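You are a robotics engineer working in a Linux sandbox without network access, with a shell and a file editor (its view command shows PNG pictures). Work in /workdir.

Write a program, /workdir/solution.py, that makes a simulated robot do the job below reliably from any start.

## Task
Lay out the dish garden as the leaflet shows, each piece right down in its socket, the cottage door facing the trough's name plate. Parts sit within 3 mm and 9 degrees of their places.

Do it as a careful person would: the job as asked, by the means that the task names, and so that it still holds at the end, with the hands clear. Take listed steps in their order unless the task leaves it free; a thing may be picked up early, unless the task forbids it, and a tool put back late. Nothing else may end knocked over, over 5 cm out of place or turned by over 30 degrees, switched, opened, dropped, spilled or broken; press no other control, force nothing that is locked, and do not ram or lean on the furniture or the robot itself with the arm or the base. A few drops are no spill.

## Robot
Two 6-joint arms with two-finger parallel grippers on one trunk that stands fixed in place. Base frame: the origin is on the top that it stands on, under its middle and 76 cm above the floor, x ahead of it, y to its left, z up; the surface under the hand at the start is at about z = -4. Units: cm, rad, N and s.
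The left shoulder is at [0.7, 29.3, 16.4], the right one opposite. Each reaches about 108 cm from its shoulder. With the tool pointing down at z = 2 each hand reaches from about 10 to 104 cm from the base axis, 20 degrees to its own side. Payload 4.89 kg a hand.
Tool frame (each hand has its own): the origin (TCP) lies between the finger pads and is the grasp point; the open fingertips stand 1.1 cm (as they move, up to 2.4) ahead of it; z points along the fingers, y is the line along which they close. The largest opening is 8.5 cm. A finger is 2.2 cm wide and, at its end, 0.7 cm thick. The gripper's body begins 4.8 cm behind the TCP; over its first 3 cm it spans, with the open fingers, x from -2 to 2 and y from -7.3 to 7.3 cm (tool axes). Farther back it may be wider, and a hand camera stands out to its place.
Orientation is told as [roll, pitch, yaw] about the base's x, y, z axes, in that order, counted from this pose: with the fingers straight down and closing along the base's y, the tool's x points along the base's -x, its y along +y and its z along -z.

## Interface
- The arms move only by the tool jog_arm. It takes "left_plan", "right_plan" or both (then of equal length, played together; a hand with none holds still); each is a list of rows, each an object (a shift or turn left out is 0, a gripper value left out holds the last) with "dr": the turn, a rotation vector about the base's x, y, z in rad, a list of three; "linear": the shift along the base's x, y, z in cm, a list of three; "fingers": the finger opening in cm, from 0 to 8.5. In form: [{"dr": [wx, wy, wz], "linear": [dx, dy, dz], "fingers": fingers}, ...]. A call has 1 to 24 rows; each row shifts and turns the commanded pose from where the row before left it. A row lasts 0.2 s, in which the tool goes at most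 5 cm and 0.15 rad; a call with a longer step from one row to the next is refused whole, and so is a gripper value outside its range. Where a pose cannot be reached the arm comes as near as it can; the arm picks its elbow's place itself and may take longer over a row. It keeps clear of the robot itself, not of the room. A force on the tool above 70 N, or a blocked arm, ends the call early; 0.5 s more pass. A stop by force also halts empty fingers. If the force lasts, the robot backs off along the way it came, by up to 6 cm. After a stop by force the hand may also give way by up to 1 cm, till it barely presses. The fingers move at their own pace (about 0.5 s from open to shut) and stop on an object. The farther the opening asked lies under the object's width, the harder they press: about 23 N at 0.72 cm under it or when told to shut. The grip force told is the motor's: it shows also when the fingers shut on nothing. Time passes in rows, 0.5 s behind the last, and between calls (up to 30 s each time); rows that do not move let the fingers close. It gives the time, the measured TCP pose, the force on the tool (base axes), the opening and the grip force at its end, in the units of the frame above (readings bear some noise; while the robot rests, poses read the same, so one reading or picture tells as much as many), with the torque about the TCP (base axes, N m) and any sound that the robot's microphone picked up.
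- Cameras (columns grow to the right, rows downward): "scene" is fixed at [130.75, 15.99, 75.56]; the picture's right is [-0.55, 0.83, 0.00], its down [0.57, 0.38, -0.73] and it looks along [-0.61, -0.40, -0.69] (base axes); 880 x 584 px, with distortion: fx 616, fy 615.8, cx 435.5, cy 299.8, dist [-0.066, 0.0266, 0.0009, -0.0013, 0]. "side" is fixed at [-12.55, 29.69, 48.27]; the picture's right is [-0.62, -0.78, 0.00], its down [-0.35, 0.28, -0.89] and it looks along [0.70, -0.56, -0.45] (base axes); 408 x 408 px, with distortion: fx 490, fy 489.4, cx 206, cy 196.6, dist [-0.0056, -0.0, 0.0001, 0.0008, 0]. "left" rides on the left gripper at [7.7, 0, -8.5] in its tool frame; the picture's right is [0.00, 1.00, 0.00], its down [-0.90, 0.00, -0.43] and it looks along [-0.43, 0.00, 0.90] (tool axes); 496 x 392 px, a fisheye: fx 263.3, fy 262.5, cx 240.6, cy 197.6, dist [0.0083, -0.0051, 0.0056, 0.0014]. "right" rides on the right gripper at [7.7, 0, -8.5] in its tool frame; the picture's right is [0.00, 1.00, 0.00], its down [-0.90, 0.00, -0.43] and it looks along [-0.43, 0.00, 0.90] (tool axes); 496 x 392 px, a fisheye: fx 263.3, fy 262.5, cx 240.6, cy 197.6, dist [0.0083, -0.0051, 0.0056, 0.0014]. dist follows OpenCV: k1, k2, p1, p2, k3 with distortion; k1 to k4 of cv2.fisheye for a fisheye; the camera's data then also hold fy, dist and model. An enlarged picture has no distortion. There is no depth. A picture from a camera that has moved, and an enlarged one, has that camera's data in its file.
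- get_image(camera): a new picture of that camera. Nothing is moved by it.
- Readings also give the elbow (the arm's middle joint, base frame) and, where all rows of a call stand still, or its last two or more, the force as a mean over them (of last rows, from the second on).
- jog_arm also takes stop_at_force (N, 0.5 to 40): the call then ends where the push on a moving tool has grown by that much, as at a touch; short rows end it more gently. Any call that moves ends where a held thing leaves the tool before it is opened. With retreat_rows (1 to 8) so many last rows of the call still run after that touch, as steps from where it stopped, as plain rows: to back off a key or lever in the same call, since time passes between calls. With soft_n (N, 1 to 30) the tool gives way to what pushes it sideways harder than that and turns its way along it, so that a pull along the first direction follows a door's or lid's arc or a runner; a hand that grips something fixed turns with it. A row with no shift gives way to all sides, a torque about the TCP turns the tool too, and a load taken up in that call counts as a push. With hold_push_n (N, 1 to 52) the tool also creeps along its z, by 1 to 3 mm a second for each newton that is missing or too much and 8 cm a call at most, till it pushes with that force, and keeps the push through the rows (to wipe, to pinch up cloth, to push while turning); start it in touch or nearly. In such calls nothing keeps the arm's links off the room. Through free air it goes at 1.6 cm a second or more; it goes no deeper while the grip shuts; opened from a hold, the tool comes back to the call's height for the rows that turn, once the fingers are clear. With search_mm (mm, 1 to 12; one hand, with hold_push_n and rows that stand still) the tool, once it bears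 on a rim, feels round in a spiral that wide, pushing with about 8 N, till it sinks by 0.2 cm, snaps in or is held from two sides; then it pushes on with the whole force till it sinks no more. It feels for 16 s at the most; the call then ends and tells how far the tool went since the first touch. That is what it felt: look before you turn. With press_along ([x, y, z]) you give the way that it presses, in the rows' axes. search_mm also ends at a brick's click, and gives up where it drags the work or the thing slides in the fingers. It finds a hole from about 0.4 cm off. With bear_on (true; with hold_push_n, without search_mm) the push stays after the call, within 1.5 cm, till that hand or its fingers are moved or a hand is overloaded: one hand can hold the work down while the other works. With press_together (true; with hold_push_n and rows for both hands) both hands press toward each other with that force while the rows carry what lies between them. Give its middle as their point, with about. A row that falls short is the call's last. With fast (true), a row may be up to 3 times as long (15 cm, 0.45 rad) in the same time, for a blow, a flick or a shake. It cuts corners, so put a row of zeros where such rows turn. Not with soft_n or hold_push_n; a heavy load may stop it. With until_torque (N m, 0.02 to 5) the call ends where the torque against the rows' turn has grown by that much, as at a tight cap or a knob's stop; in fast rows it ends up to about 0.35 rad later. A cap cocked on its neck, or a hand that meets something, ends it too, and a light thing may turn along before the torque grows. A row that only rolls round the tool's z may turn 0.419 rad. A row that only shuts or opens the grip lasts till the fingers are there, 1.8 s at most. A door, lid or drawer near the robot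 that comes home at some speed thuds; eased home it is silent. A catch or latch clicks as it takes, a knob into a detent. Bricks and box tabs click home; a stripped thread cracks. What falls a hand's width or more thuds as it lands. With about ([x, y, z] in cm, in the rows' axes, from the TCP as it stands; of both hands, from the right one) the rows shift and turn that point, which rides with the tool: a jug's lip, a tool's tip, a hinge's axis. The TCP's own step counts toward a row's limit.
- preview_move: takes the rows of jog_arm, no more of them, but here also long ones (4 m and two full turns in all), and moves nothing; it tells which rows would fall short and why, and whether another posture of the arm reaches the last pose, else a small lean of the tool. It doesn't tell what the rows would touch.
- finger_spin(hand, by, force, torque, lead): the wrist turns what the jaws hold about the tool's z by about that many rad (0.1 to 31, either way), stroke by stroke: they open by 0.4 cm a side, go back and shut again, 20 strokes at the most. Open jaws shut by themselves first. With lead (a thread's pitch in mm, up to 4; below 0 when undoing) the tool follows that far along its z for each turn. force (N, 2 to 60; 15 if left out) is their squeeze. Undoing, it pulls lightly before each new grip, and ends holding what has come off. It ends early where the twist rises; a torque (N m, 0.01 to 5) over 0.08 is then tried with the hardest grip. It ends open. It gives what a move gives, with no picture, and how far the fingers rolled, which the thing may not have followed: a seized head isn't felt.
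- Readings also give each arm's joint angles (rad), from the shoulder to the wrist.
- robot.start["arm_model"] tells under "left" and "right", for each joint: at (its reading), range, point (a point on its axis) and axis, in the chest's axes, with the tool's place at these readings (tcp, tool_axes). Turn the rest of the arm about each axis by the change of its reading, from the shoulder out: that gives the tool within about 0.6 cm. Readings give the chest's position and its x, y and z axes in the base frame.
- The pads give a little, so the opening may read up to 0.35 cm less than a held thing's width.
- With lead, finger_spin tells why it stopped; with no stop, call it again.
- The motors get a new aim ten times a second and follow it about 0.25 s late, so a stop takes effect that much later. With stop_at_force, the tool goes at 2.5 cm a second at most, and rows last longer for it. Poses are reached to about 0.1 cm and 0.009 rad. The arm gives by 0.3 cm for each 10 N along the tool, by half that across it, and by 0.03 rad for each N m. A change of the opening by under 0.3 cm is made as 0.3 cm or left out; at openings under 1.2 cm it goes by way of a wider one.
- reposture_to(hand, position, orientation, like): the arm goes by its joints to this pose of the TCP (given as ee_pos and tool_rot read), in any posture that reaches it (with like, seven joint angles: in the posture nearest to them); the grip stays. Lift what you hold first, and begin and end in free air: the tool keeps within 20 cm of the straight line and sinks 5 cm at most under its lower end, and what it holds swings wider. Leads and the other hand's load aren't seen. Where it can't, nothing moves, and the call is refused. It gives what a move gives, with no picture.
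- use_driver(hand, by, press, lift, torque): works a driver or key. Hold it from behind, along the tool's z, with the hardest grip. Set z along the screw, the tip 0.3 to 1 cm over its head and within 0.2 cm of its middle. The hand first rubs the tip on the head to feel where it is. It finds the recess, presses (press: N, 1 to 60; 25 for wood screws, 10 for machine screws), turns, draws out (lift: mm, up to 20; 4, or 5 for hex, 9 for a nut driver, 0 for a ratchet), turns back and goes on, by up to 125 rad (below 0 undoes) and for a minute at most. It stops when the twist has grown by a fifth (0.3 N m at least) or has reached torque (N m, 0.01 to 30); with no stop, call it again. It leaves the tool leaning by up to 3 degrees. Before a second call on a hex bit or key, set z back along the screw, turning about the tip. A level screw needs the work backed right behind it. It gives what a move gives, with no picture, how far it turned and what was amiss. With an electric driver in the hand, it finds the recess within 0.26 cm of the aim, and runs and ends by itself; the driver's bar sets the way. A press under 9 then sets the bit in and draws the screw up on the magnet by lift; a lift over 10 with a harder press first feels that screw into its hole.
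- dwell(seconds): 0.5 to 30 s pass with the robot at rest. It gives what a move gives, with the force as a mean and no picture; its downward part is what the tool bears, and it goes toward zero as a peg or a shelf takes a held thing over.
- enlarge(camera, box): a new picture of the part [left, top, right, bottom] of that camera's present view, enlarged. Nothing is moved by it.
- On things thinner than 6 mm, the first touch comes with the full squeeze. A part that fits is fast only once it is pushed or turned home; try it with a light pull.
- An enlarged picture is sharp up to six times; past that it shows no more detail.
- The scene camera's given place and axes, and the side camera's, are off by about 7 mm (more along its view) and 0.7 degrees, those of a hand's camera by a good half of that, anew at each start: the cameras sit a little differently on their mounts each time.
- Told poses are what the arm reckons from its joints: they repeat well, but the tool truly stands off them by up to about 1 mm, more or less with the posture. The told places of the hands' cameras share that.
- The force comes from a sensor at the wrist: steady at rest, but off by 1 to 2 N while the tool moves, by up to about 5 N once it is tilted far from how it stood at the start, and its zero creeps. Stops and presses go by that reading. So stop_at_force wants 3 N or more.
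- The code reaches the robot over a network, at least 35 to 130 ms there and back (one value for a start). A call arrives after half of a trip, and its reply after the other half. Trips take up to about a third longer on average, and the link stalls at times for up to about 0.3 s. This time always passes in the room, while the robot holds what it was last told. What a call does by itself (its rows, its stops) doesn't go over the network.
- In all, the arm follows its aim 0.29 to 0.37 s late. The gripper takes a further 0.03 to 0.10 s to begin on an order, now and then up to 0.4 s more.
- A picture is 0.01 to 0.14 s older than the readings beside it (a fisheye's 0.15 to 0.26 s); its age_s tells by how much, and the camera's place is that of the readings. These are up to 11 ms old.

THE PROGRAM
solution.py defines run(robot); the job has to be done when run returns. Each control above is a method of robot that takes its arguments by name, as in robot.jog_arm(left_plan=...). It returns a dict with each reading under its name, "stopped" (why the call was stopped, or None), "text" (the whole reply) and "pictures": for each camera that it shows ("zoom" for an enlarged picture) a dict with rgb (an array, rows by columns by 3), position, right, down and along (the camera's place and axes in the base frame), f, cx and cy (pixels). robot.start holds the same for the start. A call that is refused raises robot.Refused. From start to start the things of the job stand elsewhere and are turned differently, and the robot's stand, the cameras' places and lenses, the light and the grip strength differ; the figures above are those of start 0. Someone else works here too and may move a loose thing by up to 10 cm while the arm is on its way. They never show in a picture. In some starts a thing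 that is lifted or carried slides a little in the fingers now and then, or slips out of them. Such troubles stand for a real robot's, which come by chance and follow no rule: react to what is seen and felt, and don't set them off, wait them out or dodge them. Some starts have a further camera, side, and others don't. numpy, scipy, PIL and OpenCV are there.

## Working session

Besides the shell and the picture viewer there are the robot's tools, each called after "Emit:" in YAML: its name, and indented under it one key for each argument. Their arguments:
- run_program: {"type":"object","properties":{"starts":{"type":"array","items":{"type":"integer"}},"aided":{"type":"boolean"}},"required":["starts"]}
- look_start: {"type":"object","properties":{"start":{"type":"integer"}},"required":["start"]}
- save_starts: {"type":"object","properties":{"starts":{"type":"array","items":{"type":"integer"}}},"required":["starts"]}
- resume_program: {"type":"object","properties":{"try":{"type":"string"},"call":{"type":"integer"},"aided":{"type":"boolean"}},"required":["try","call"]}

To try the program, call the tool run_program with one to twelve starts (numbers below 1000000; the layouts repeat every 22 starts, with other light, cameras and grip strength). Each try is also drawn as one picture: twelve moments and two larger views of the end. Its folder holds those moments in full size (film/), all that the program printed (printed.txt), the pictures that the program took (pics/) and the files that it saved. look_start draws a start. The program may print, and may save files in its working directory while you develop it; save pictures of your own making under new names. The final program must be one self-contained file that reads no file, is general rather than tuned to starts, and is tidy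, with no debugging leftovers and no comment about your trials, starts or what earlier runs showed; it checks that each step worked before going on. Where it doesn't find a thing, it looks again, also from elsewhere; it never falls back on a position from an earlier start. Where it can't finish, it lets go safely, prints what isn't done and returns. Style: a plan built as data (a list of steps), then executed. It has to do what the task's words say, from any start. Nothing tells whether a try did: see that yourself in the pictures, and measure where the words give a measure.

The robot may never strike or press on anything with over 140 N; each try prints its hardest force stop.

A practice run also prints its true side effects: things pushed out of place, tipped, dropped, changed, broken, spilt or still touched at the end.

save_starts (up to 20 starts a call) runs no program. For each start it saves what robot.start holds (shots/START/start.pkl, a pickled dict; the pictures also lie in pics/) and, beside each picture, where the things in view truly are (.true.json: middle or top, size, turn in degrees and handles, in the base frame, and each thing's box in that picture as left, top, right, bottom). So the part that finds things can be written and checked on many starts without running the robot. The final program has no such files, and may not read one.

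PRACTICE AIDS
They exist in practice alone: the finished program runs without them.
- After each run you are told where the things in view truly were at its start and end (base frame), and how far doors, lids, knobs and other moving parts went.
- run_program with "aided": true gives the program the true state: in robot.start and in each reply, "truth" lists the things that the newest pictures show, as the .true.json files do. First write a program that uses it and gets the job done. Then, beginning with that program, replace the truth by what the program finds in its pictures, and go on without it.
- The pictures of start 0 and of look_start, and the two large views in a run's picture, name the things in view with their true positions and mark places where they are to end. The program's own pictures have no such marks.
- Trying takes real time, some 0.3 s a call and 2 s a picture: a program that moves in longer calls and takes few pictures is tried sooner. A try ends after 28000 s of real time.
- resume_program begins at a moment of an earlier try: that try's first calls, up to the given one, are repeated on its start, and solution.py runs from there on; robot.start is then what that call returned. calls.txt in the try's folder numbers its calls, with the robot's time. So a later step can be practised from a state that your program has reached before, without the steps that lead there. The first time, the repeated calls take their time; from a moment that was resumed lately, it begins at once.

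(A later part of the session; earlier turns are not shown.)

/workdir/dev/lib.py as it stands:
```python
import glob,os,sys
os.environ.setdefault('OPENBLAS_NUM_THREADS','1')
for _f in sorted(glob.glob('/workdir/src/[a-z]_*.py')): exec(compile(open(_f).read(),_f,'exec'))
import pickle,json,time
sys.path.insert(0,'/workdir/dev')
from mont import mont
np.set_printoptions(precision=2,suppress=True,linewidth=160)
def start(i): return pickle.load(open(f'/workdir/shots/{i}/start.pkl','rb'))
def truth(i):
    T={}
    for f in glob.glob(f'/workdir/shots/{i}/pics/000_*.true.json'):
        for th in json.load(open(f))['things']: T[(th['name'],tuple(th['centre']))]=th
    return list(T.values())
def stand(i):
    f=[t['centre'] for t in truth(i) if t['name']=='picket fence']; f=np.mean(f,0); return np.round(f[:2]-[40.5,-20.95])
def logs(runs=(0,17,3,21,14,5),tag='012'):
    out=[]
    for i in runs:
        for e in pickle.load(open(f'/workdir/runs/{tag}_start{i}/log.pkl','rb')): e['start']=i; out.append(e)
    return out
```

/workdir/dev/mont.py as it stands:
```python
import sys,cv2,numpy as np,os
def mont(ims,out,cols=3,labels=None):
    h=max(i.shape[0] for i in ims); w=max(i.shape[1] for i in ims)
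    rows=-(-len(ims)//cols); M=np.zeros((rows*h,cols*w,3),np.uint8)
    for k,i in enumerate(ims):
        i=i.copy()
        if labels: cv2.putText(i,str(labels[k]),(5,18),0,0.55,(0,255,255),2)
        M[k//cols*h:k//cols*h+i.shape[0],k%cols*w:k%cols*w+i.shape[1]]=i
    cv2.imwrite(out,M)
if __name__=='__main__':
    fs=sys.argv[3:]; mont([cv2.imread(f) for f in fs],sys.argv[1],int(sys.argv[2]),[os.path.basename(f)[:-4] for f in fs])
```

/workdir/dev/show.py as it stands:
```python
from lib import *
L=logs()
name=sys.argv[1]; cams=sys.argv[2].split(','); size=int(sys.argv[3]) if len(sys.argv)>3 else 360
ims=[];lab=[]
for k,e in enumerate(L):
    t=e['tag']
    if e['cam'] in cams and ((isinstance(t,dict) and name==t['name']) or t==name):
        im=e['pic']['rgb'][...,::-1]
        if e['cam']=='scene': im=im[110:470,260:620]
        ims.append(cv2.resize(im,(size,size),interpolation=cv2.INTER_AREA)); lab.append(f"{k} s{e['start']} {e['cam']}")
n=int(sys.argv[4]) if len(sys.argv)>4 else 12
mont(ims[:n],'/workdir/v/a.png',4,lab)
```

View /workdir/v/a.png

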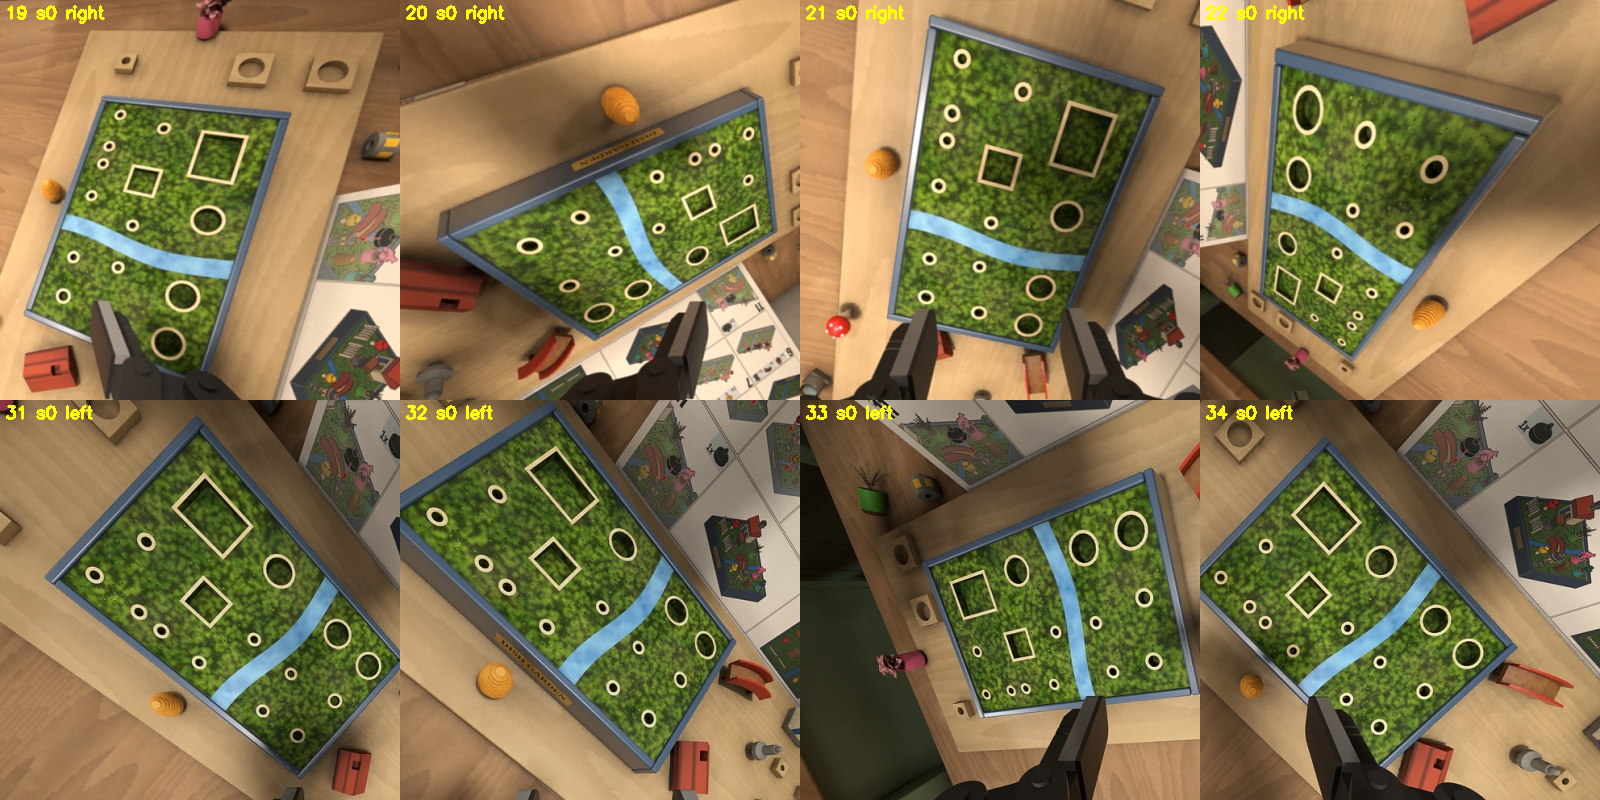

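```bash
cd /workdir; python3 dev/show.py cottage left,right 400 12; cp v/a.png v/b.png; python3 dev/show.py "cottage roof" left,right 400 12
```

```text
(no output)
```

View /workdir/v/b.png

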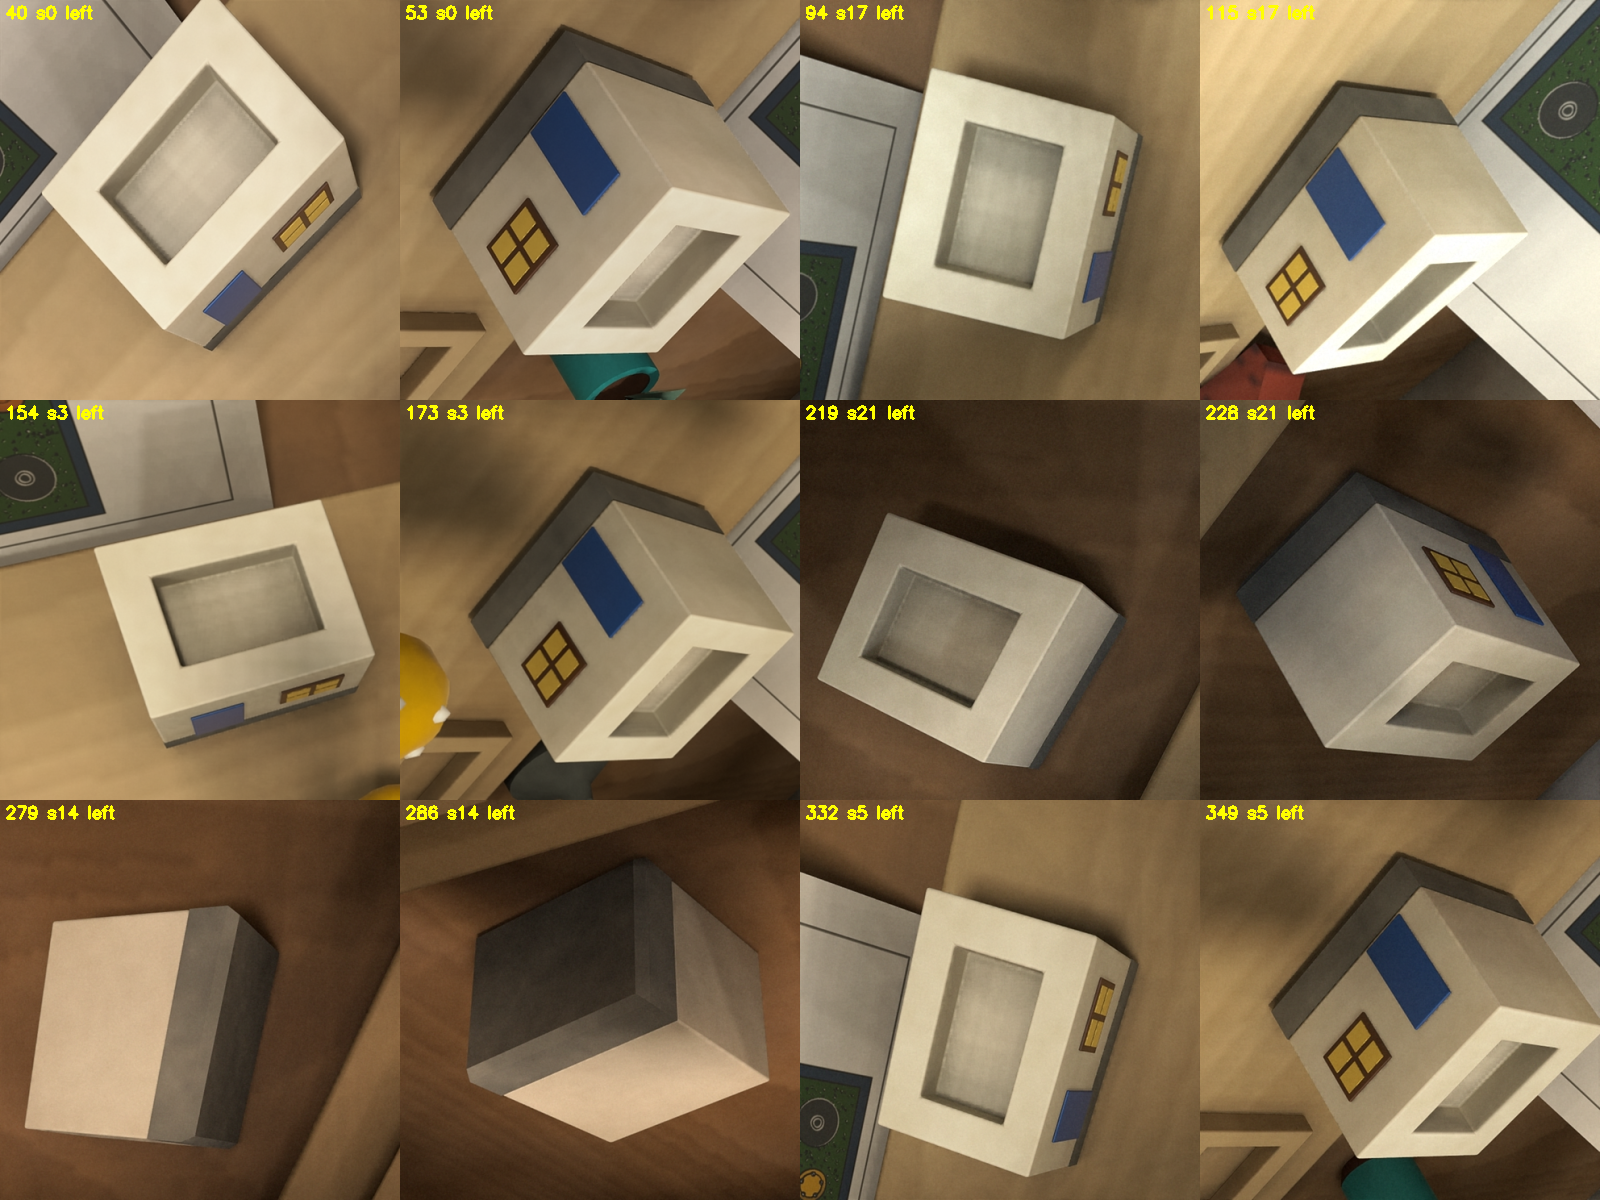

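View /workdir/v/a.png

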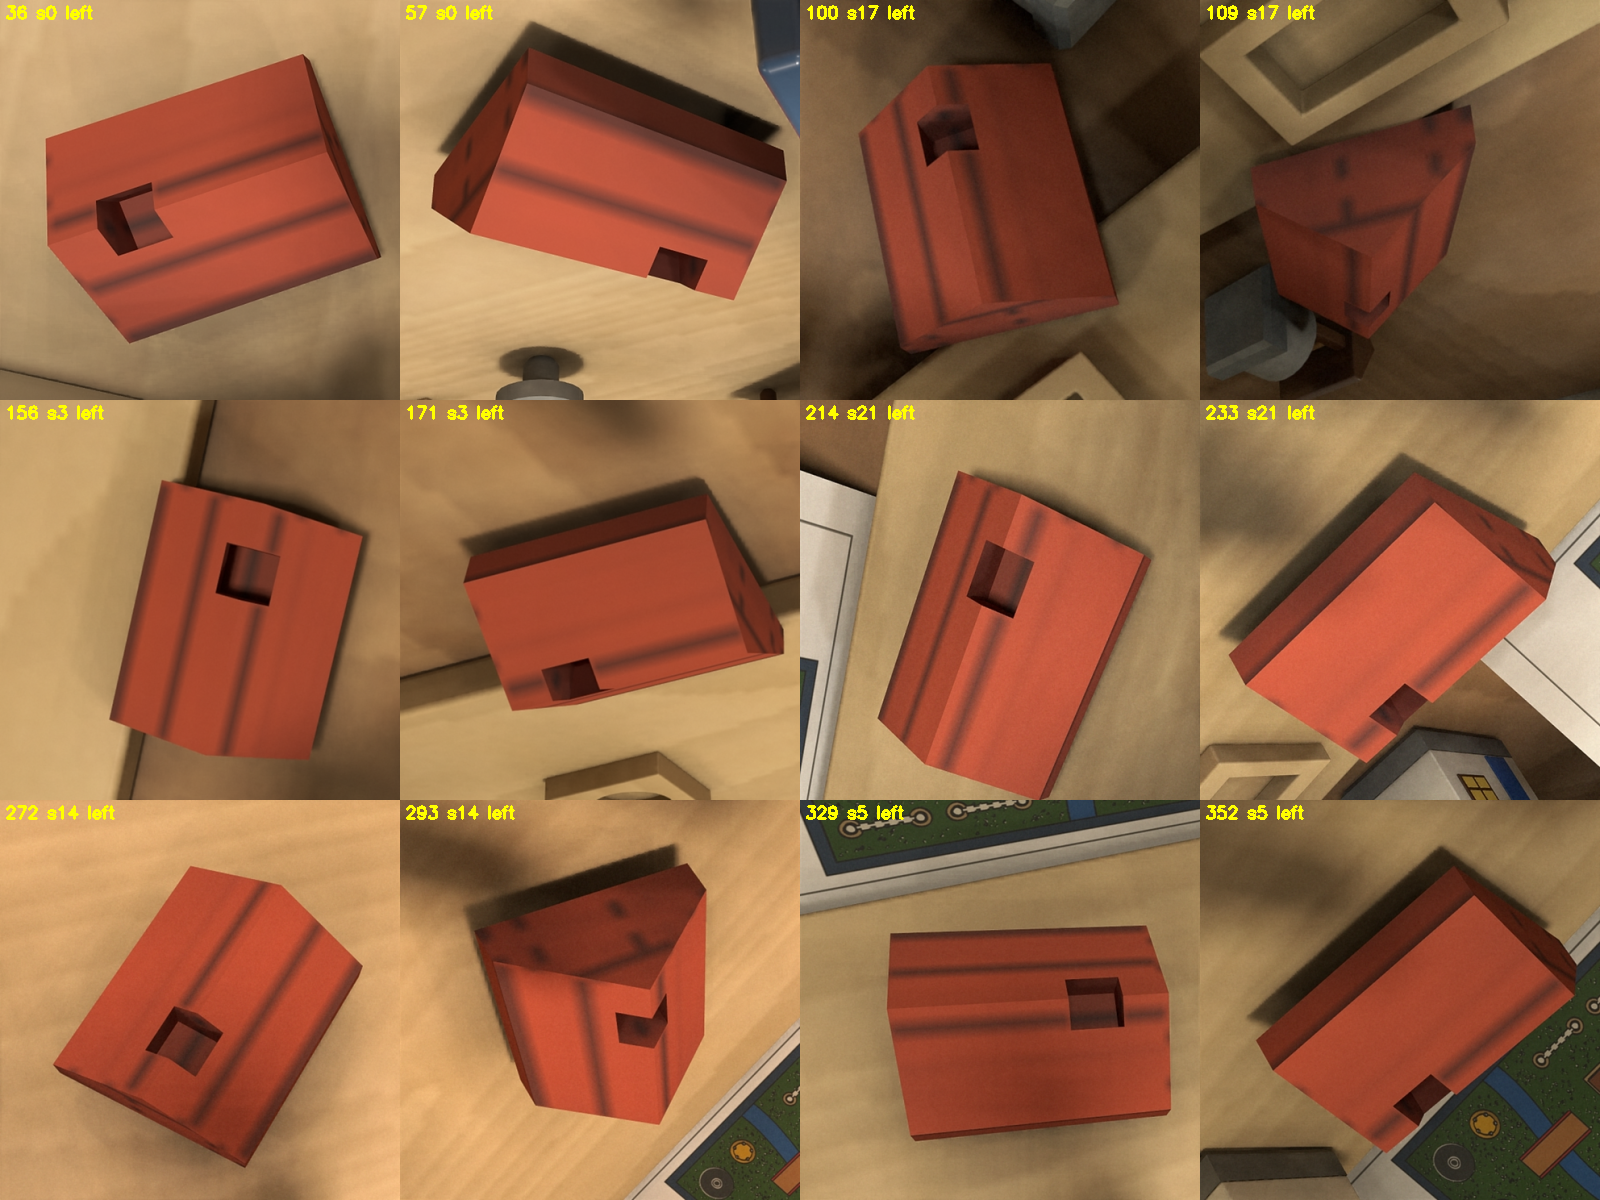

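```bash
cd /workdir; cat > dev/show2.py <<'E'
from lib import *
L=logs()
ims=[];lab=[]
cams=sys.argv[1].split(','); per=int(sys.argv[2]); size=int(sys.argv[3])
for name in sys.argv[4:]:
    c=[(k,e) for k,e in enumerate(L) if e['cam'] in cams and isinstance(e['tag'],dict) and name in e['tag']['name']]
    c.sort(key=lambda ke:(ke[1]['tag']['tilt']<5,ke[0]))
    tip=[x for x in c if x[1]['tag']['tilt']>=5][:per//2]; up=[x for x in c if x[1]['tag']['tilt']<5]
    for k,e in (tip+up)[:per]:
        im=e['pic']['rgb'][...,::-1]
        if e['cam']=='scene': im=im[160:420,310:570]
        else: im=im[40:-40,40:-40]
        ims.append(cv2.resize(im,(size,size),interpolation=cv2.INTER_AREA)); lab.append(f"{k} s{e['start']}")
mont(ims,'/workdir/v/a.png',1600//size,lab)
E
python3 dev/show2.py left,right 10 320 chimney toadstool; cp v/a.png v/b.png;  python3 dev/show2.py left,right 10 320 well bridge; cp v/a.png v/c.png; python3 dev/show2.py left,right 10 320 "lantern post" firebox
```

```text
(no output)
```

View /workdir/v/b.png

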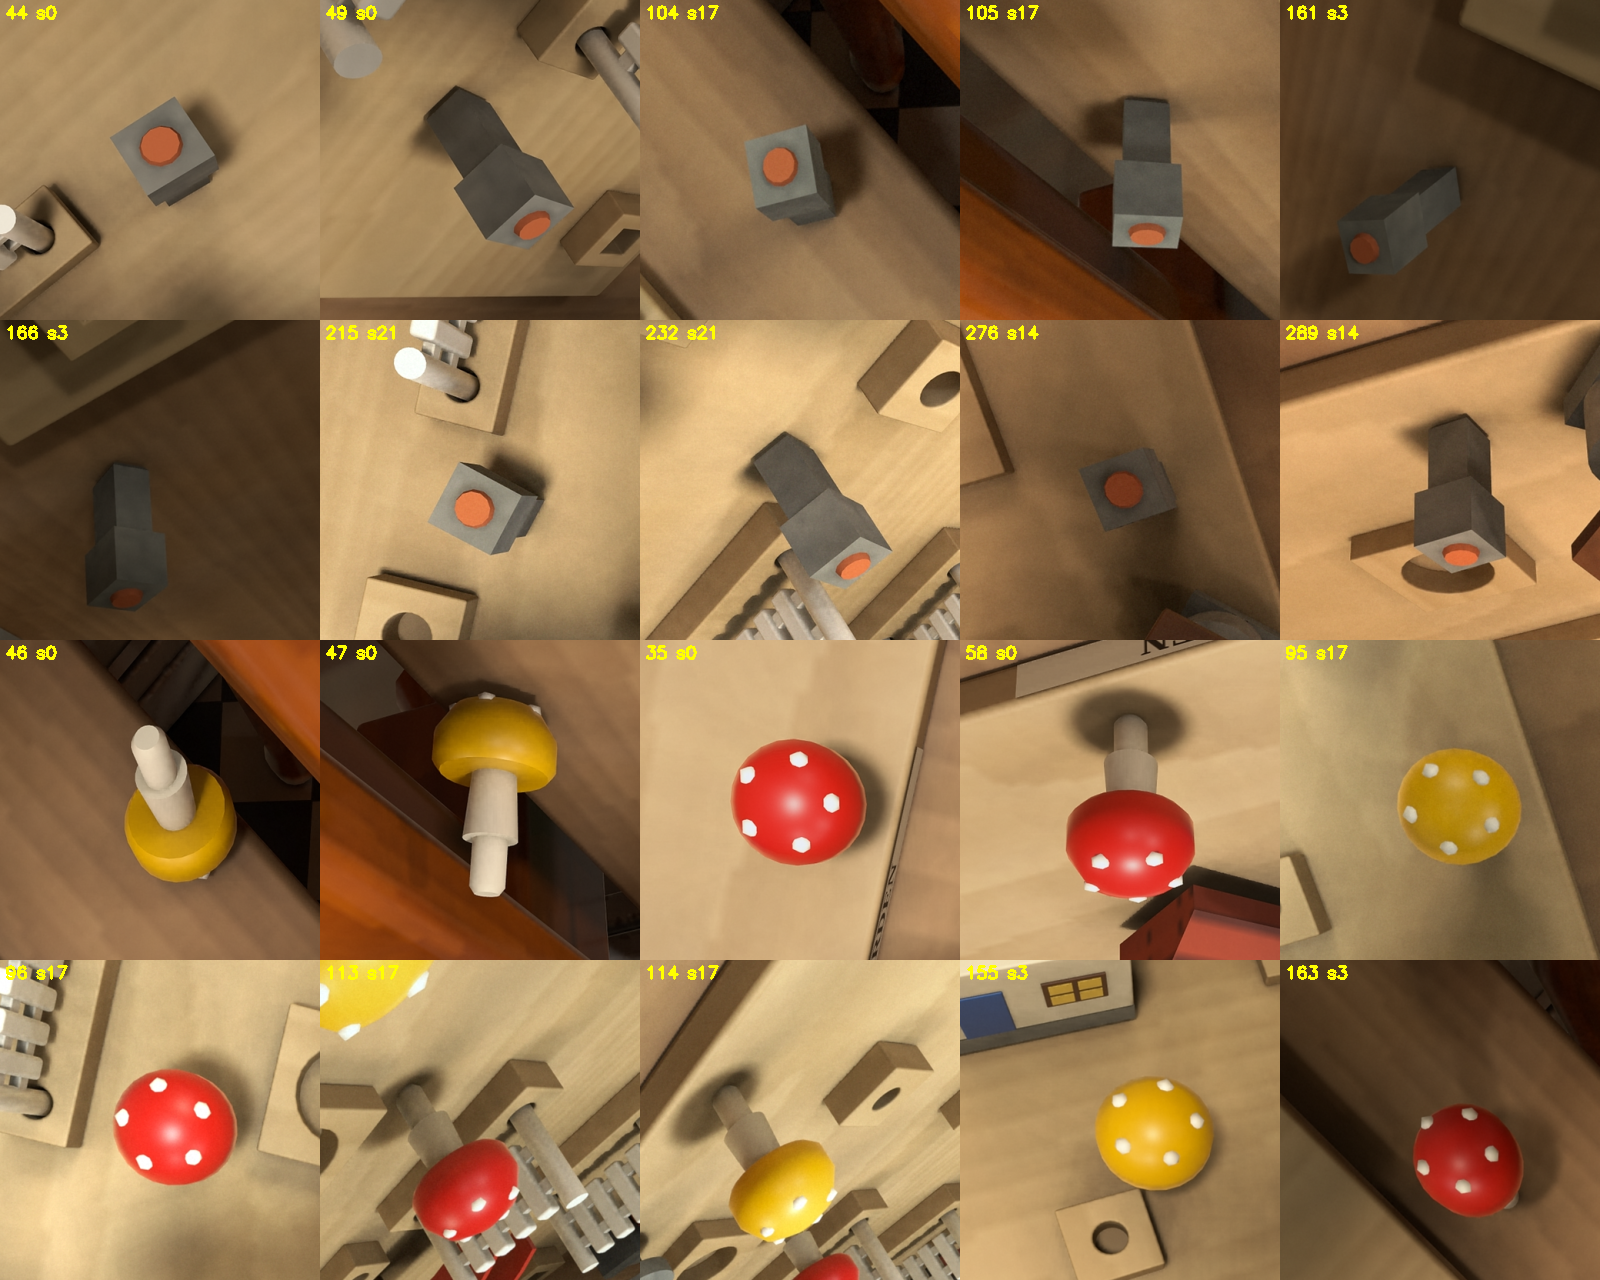

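View /workdir/v/c.png

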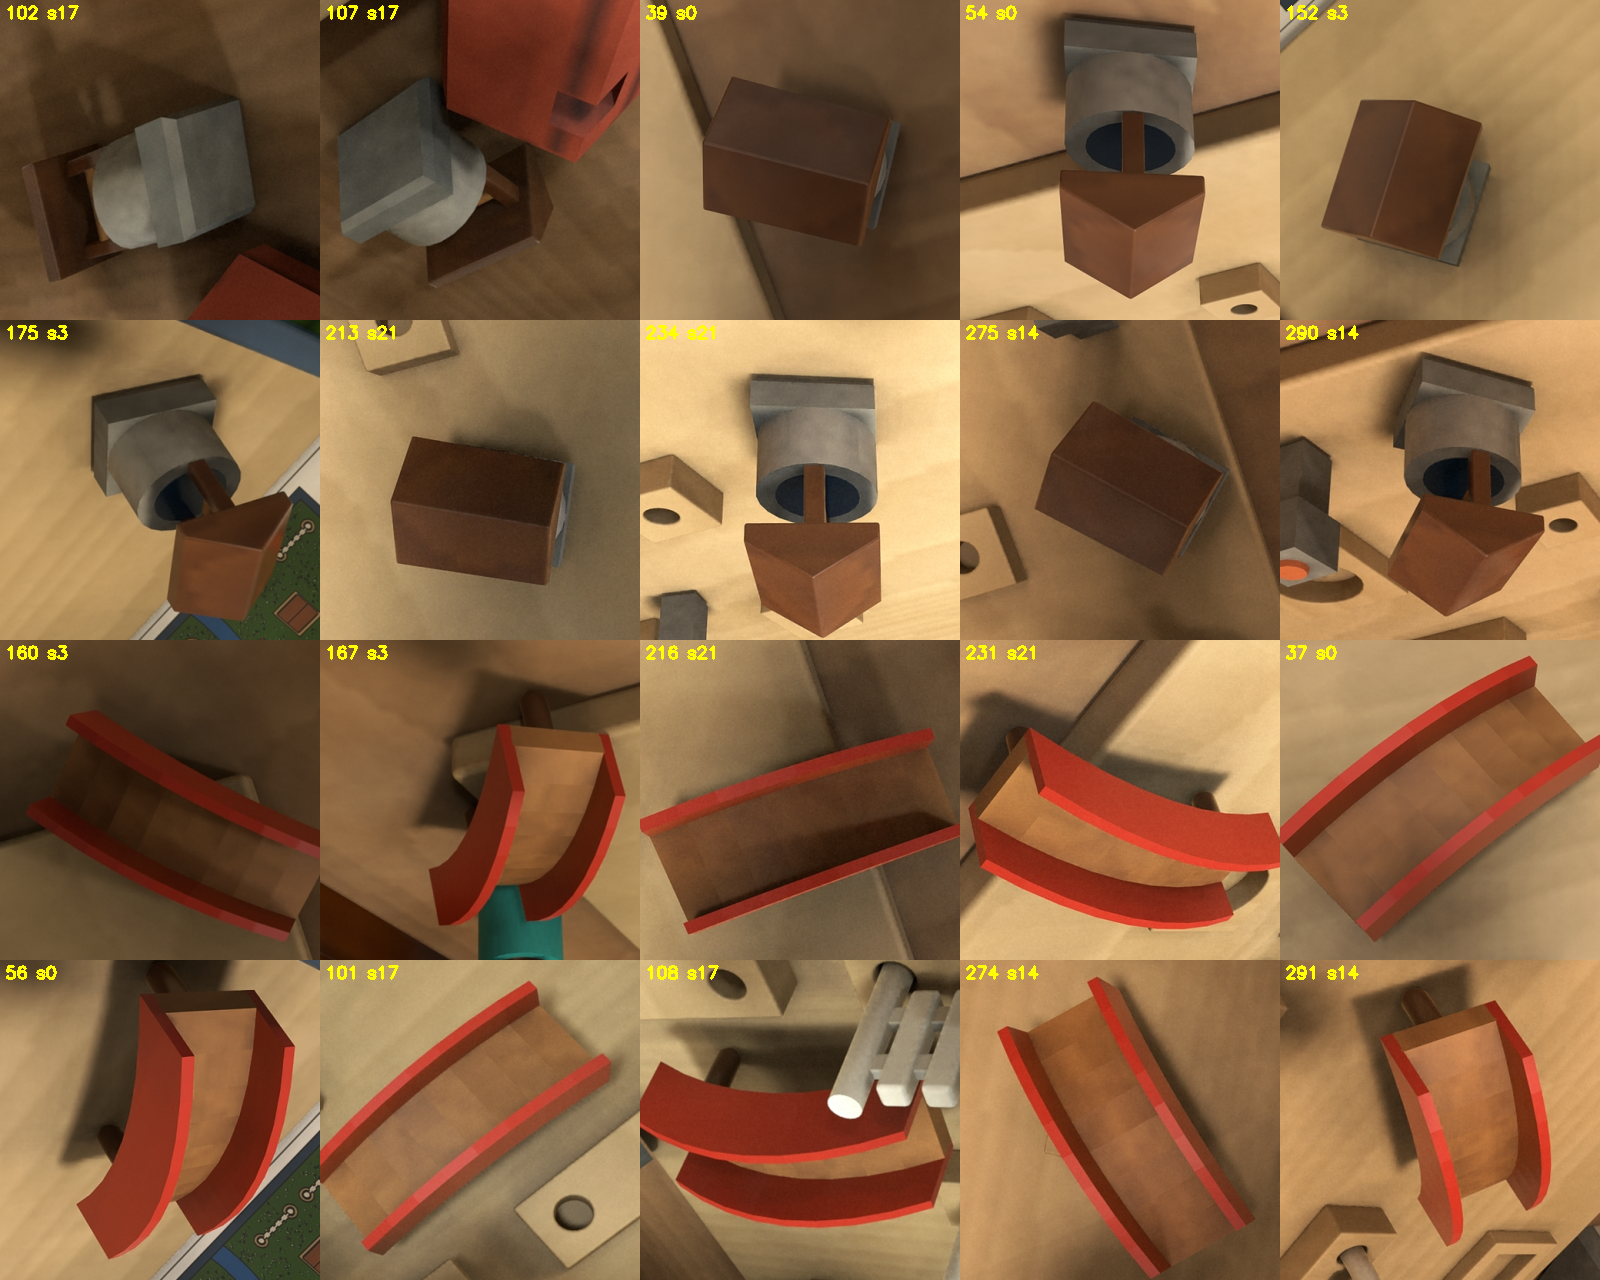

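View /workdir/v/a.png

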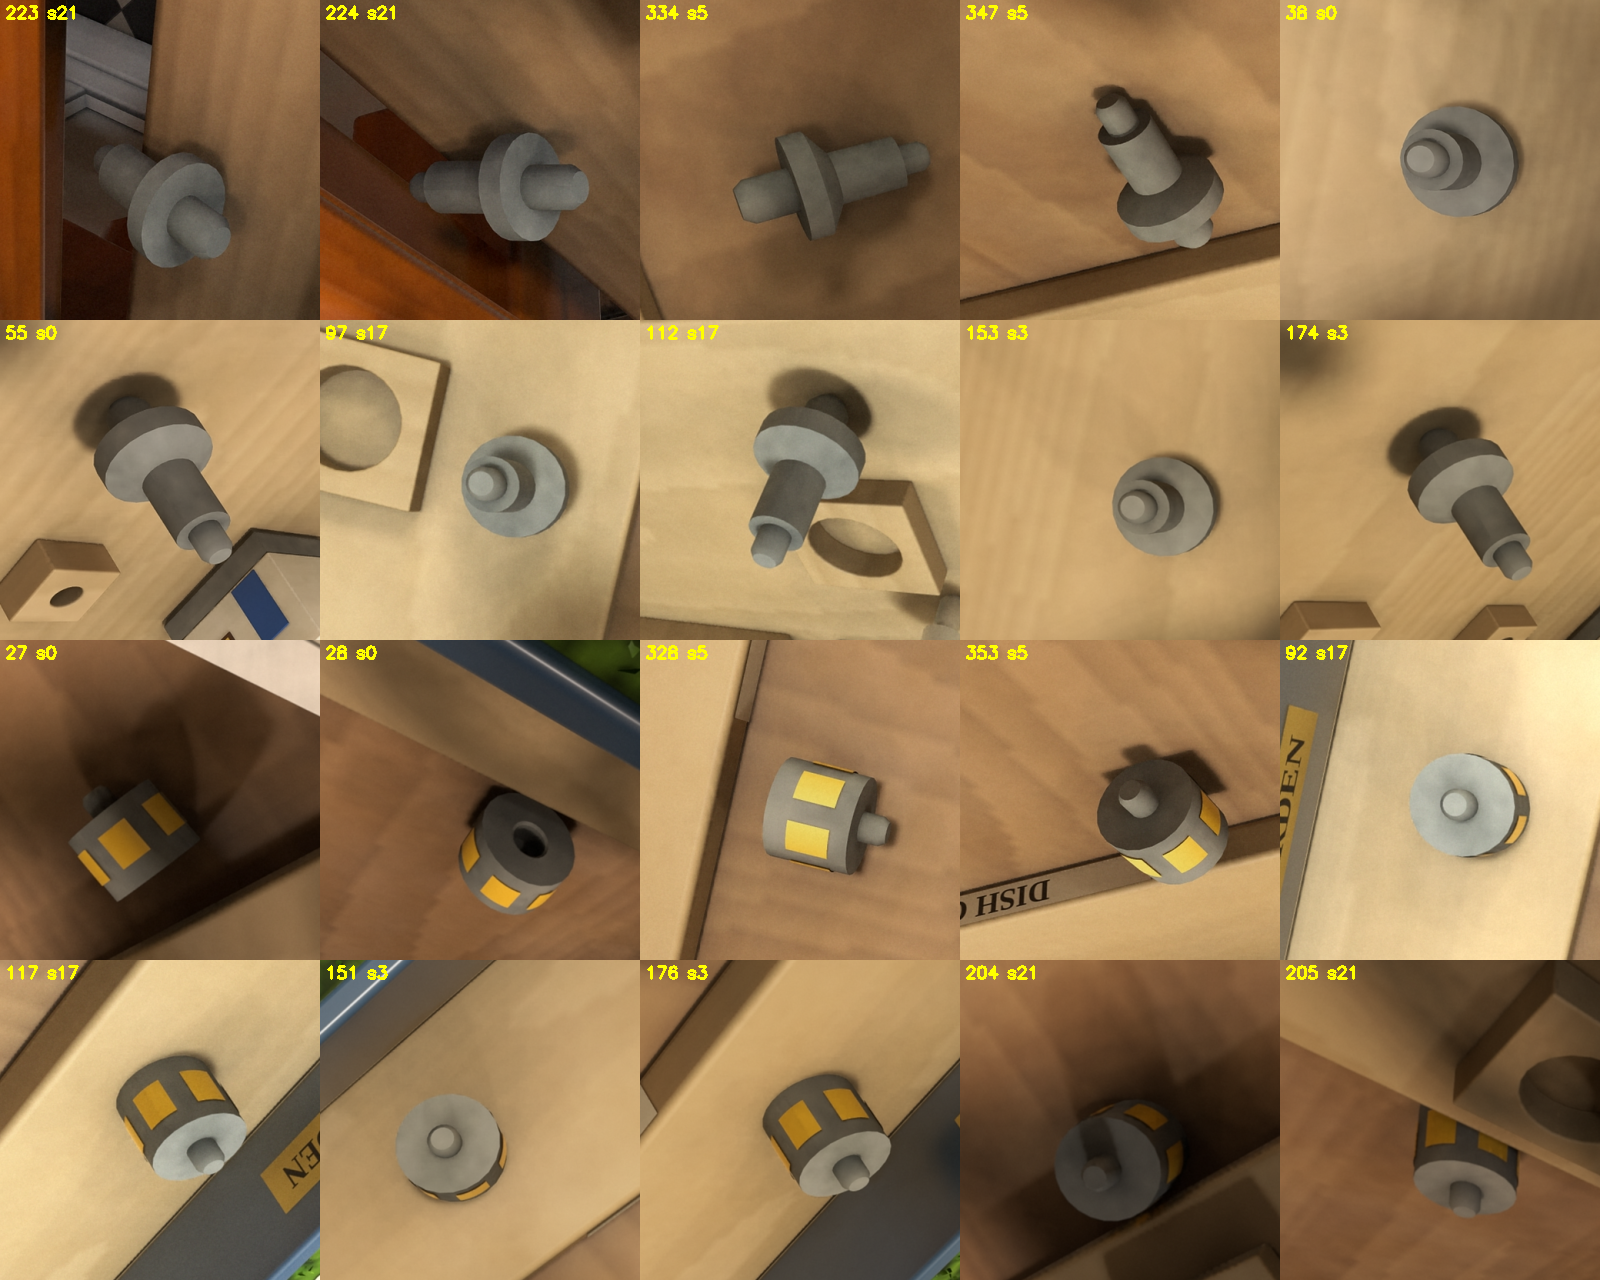

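```bash
cd /workdir; python3 dev/show2.py left,right 10 320 "lantern roof" beehive; cp v/a.png v/b.png;  python3 dev/show2.py left,right 10 320 fern nerve; cp v/a.png v/c.png; python3 dev/show2.py left,right 10 320 echeveria fence
```

```text
(no output)
```

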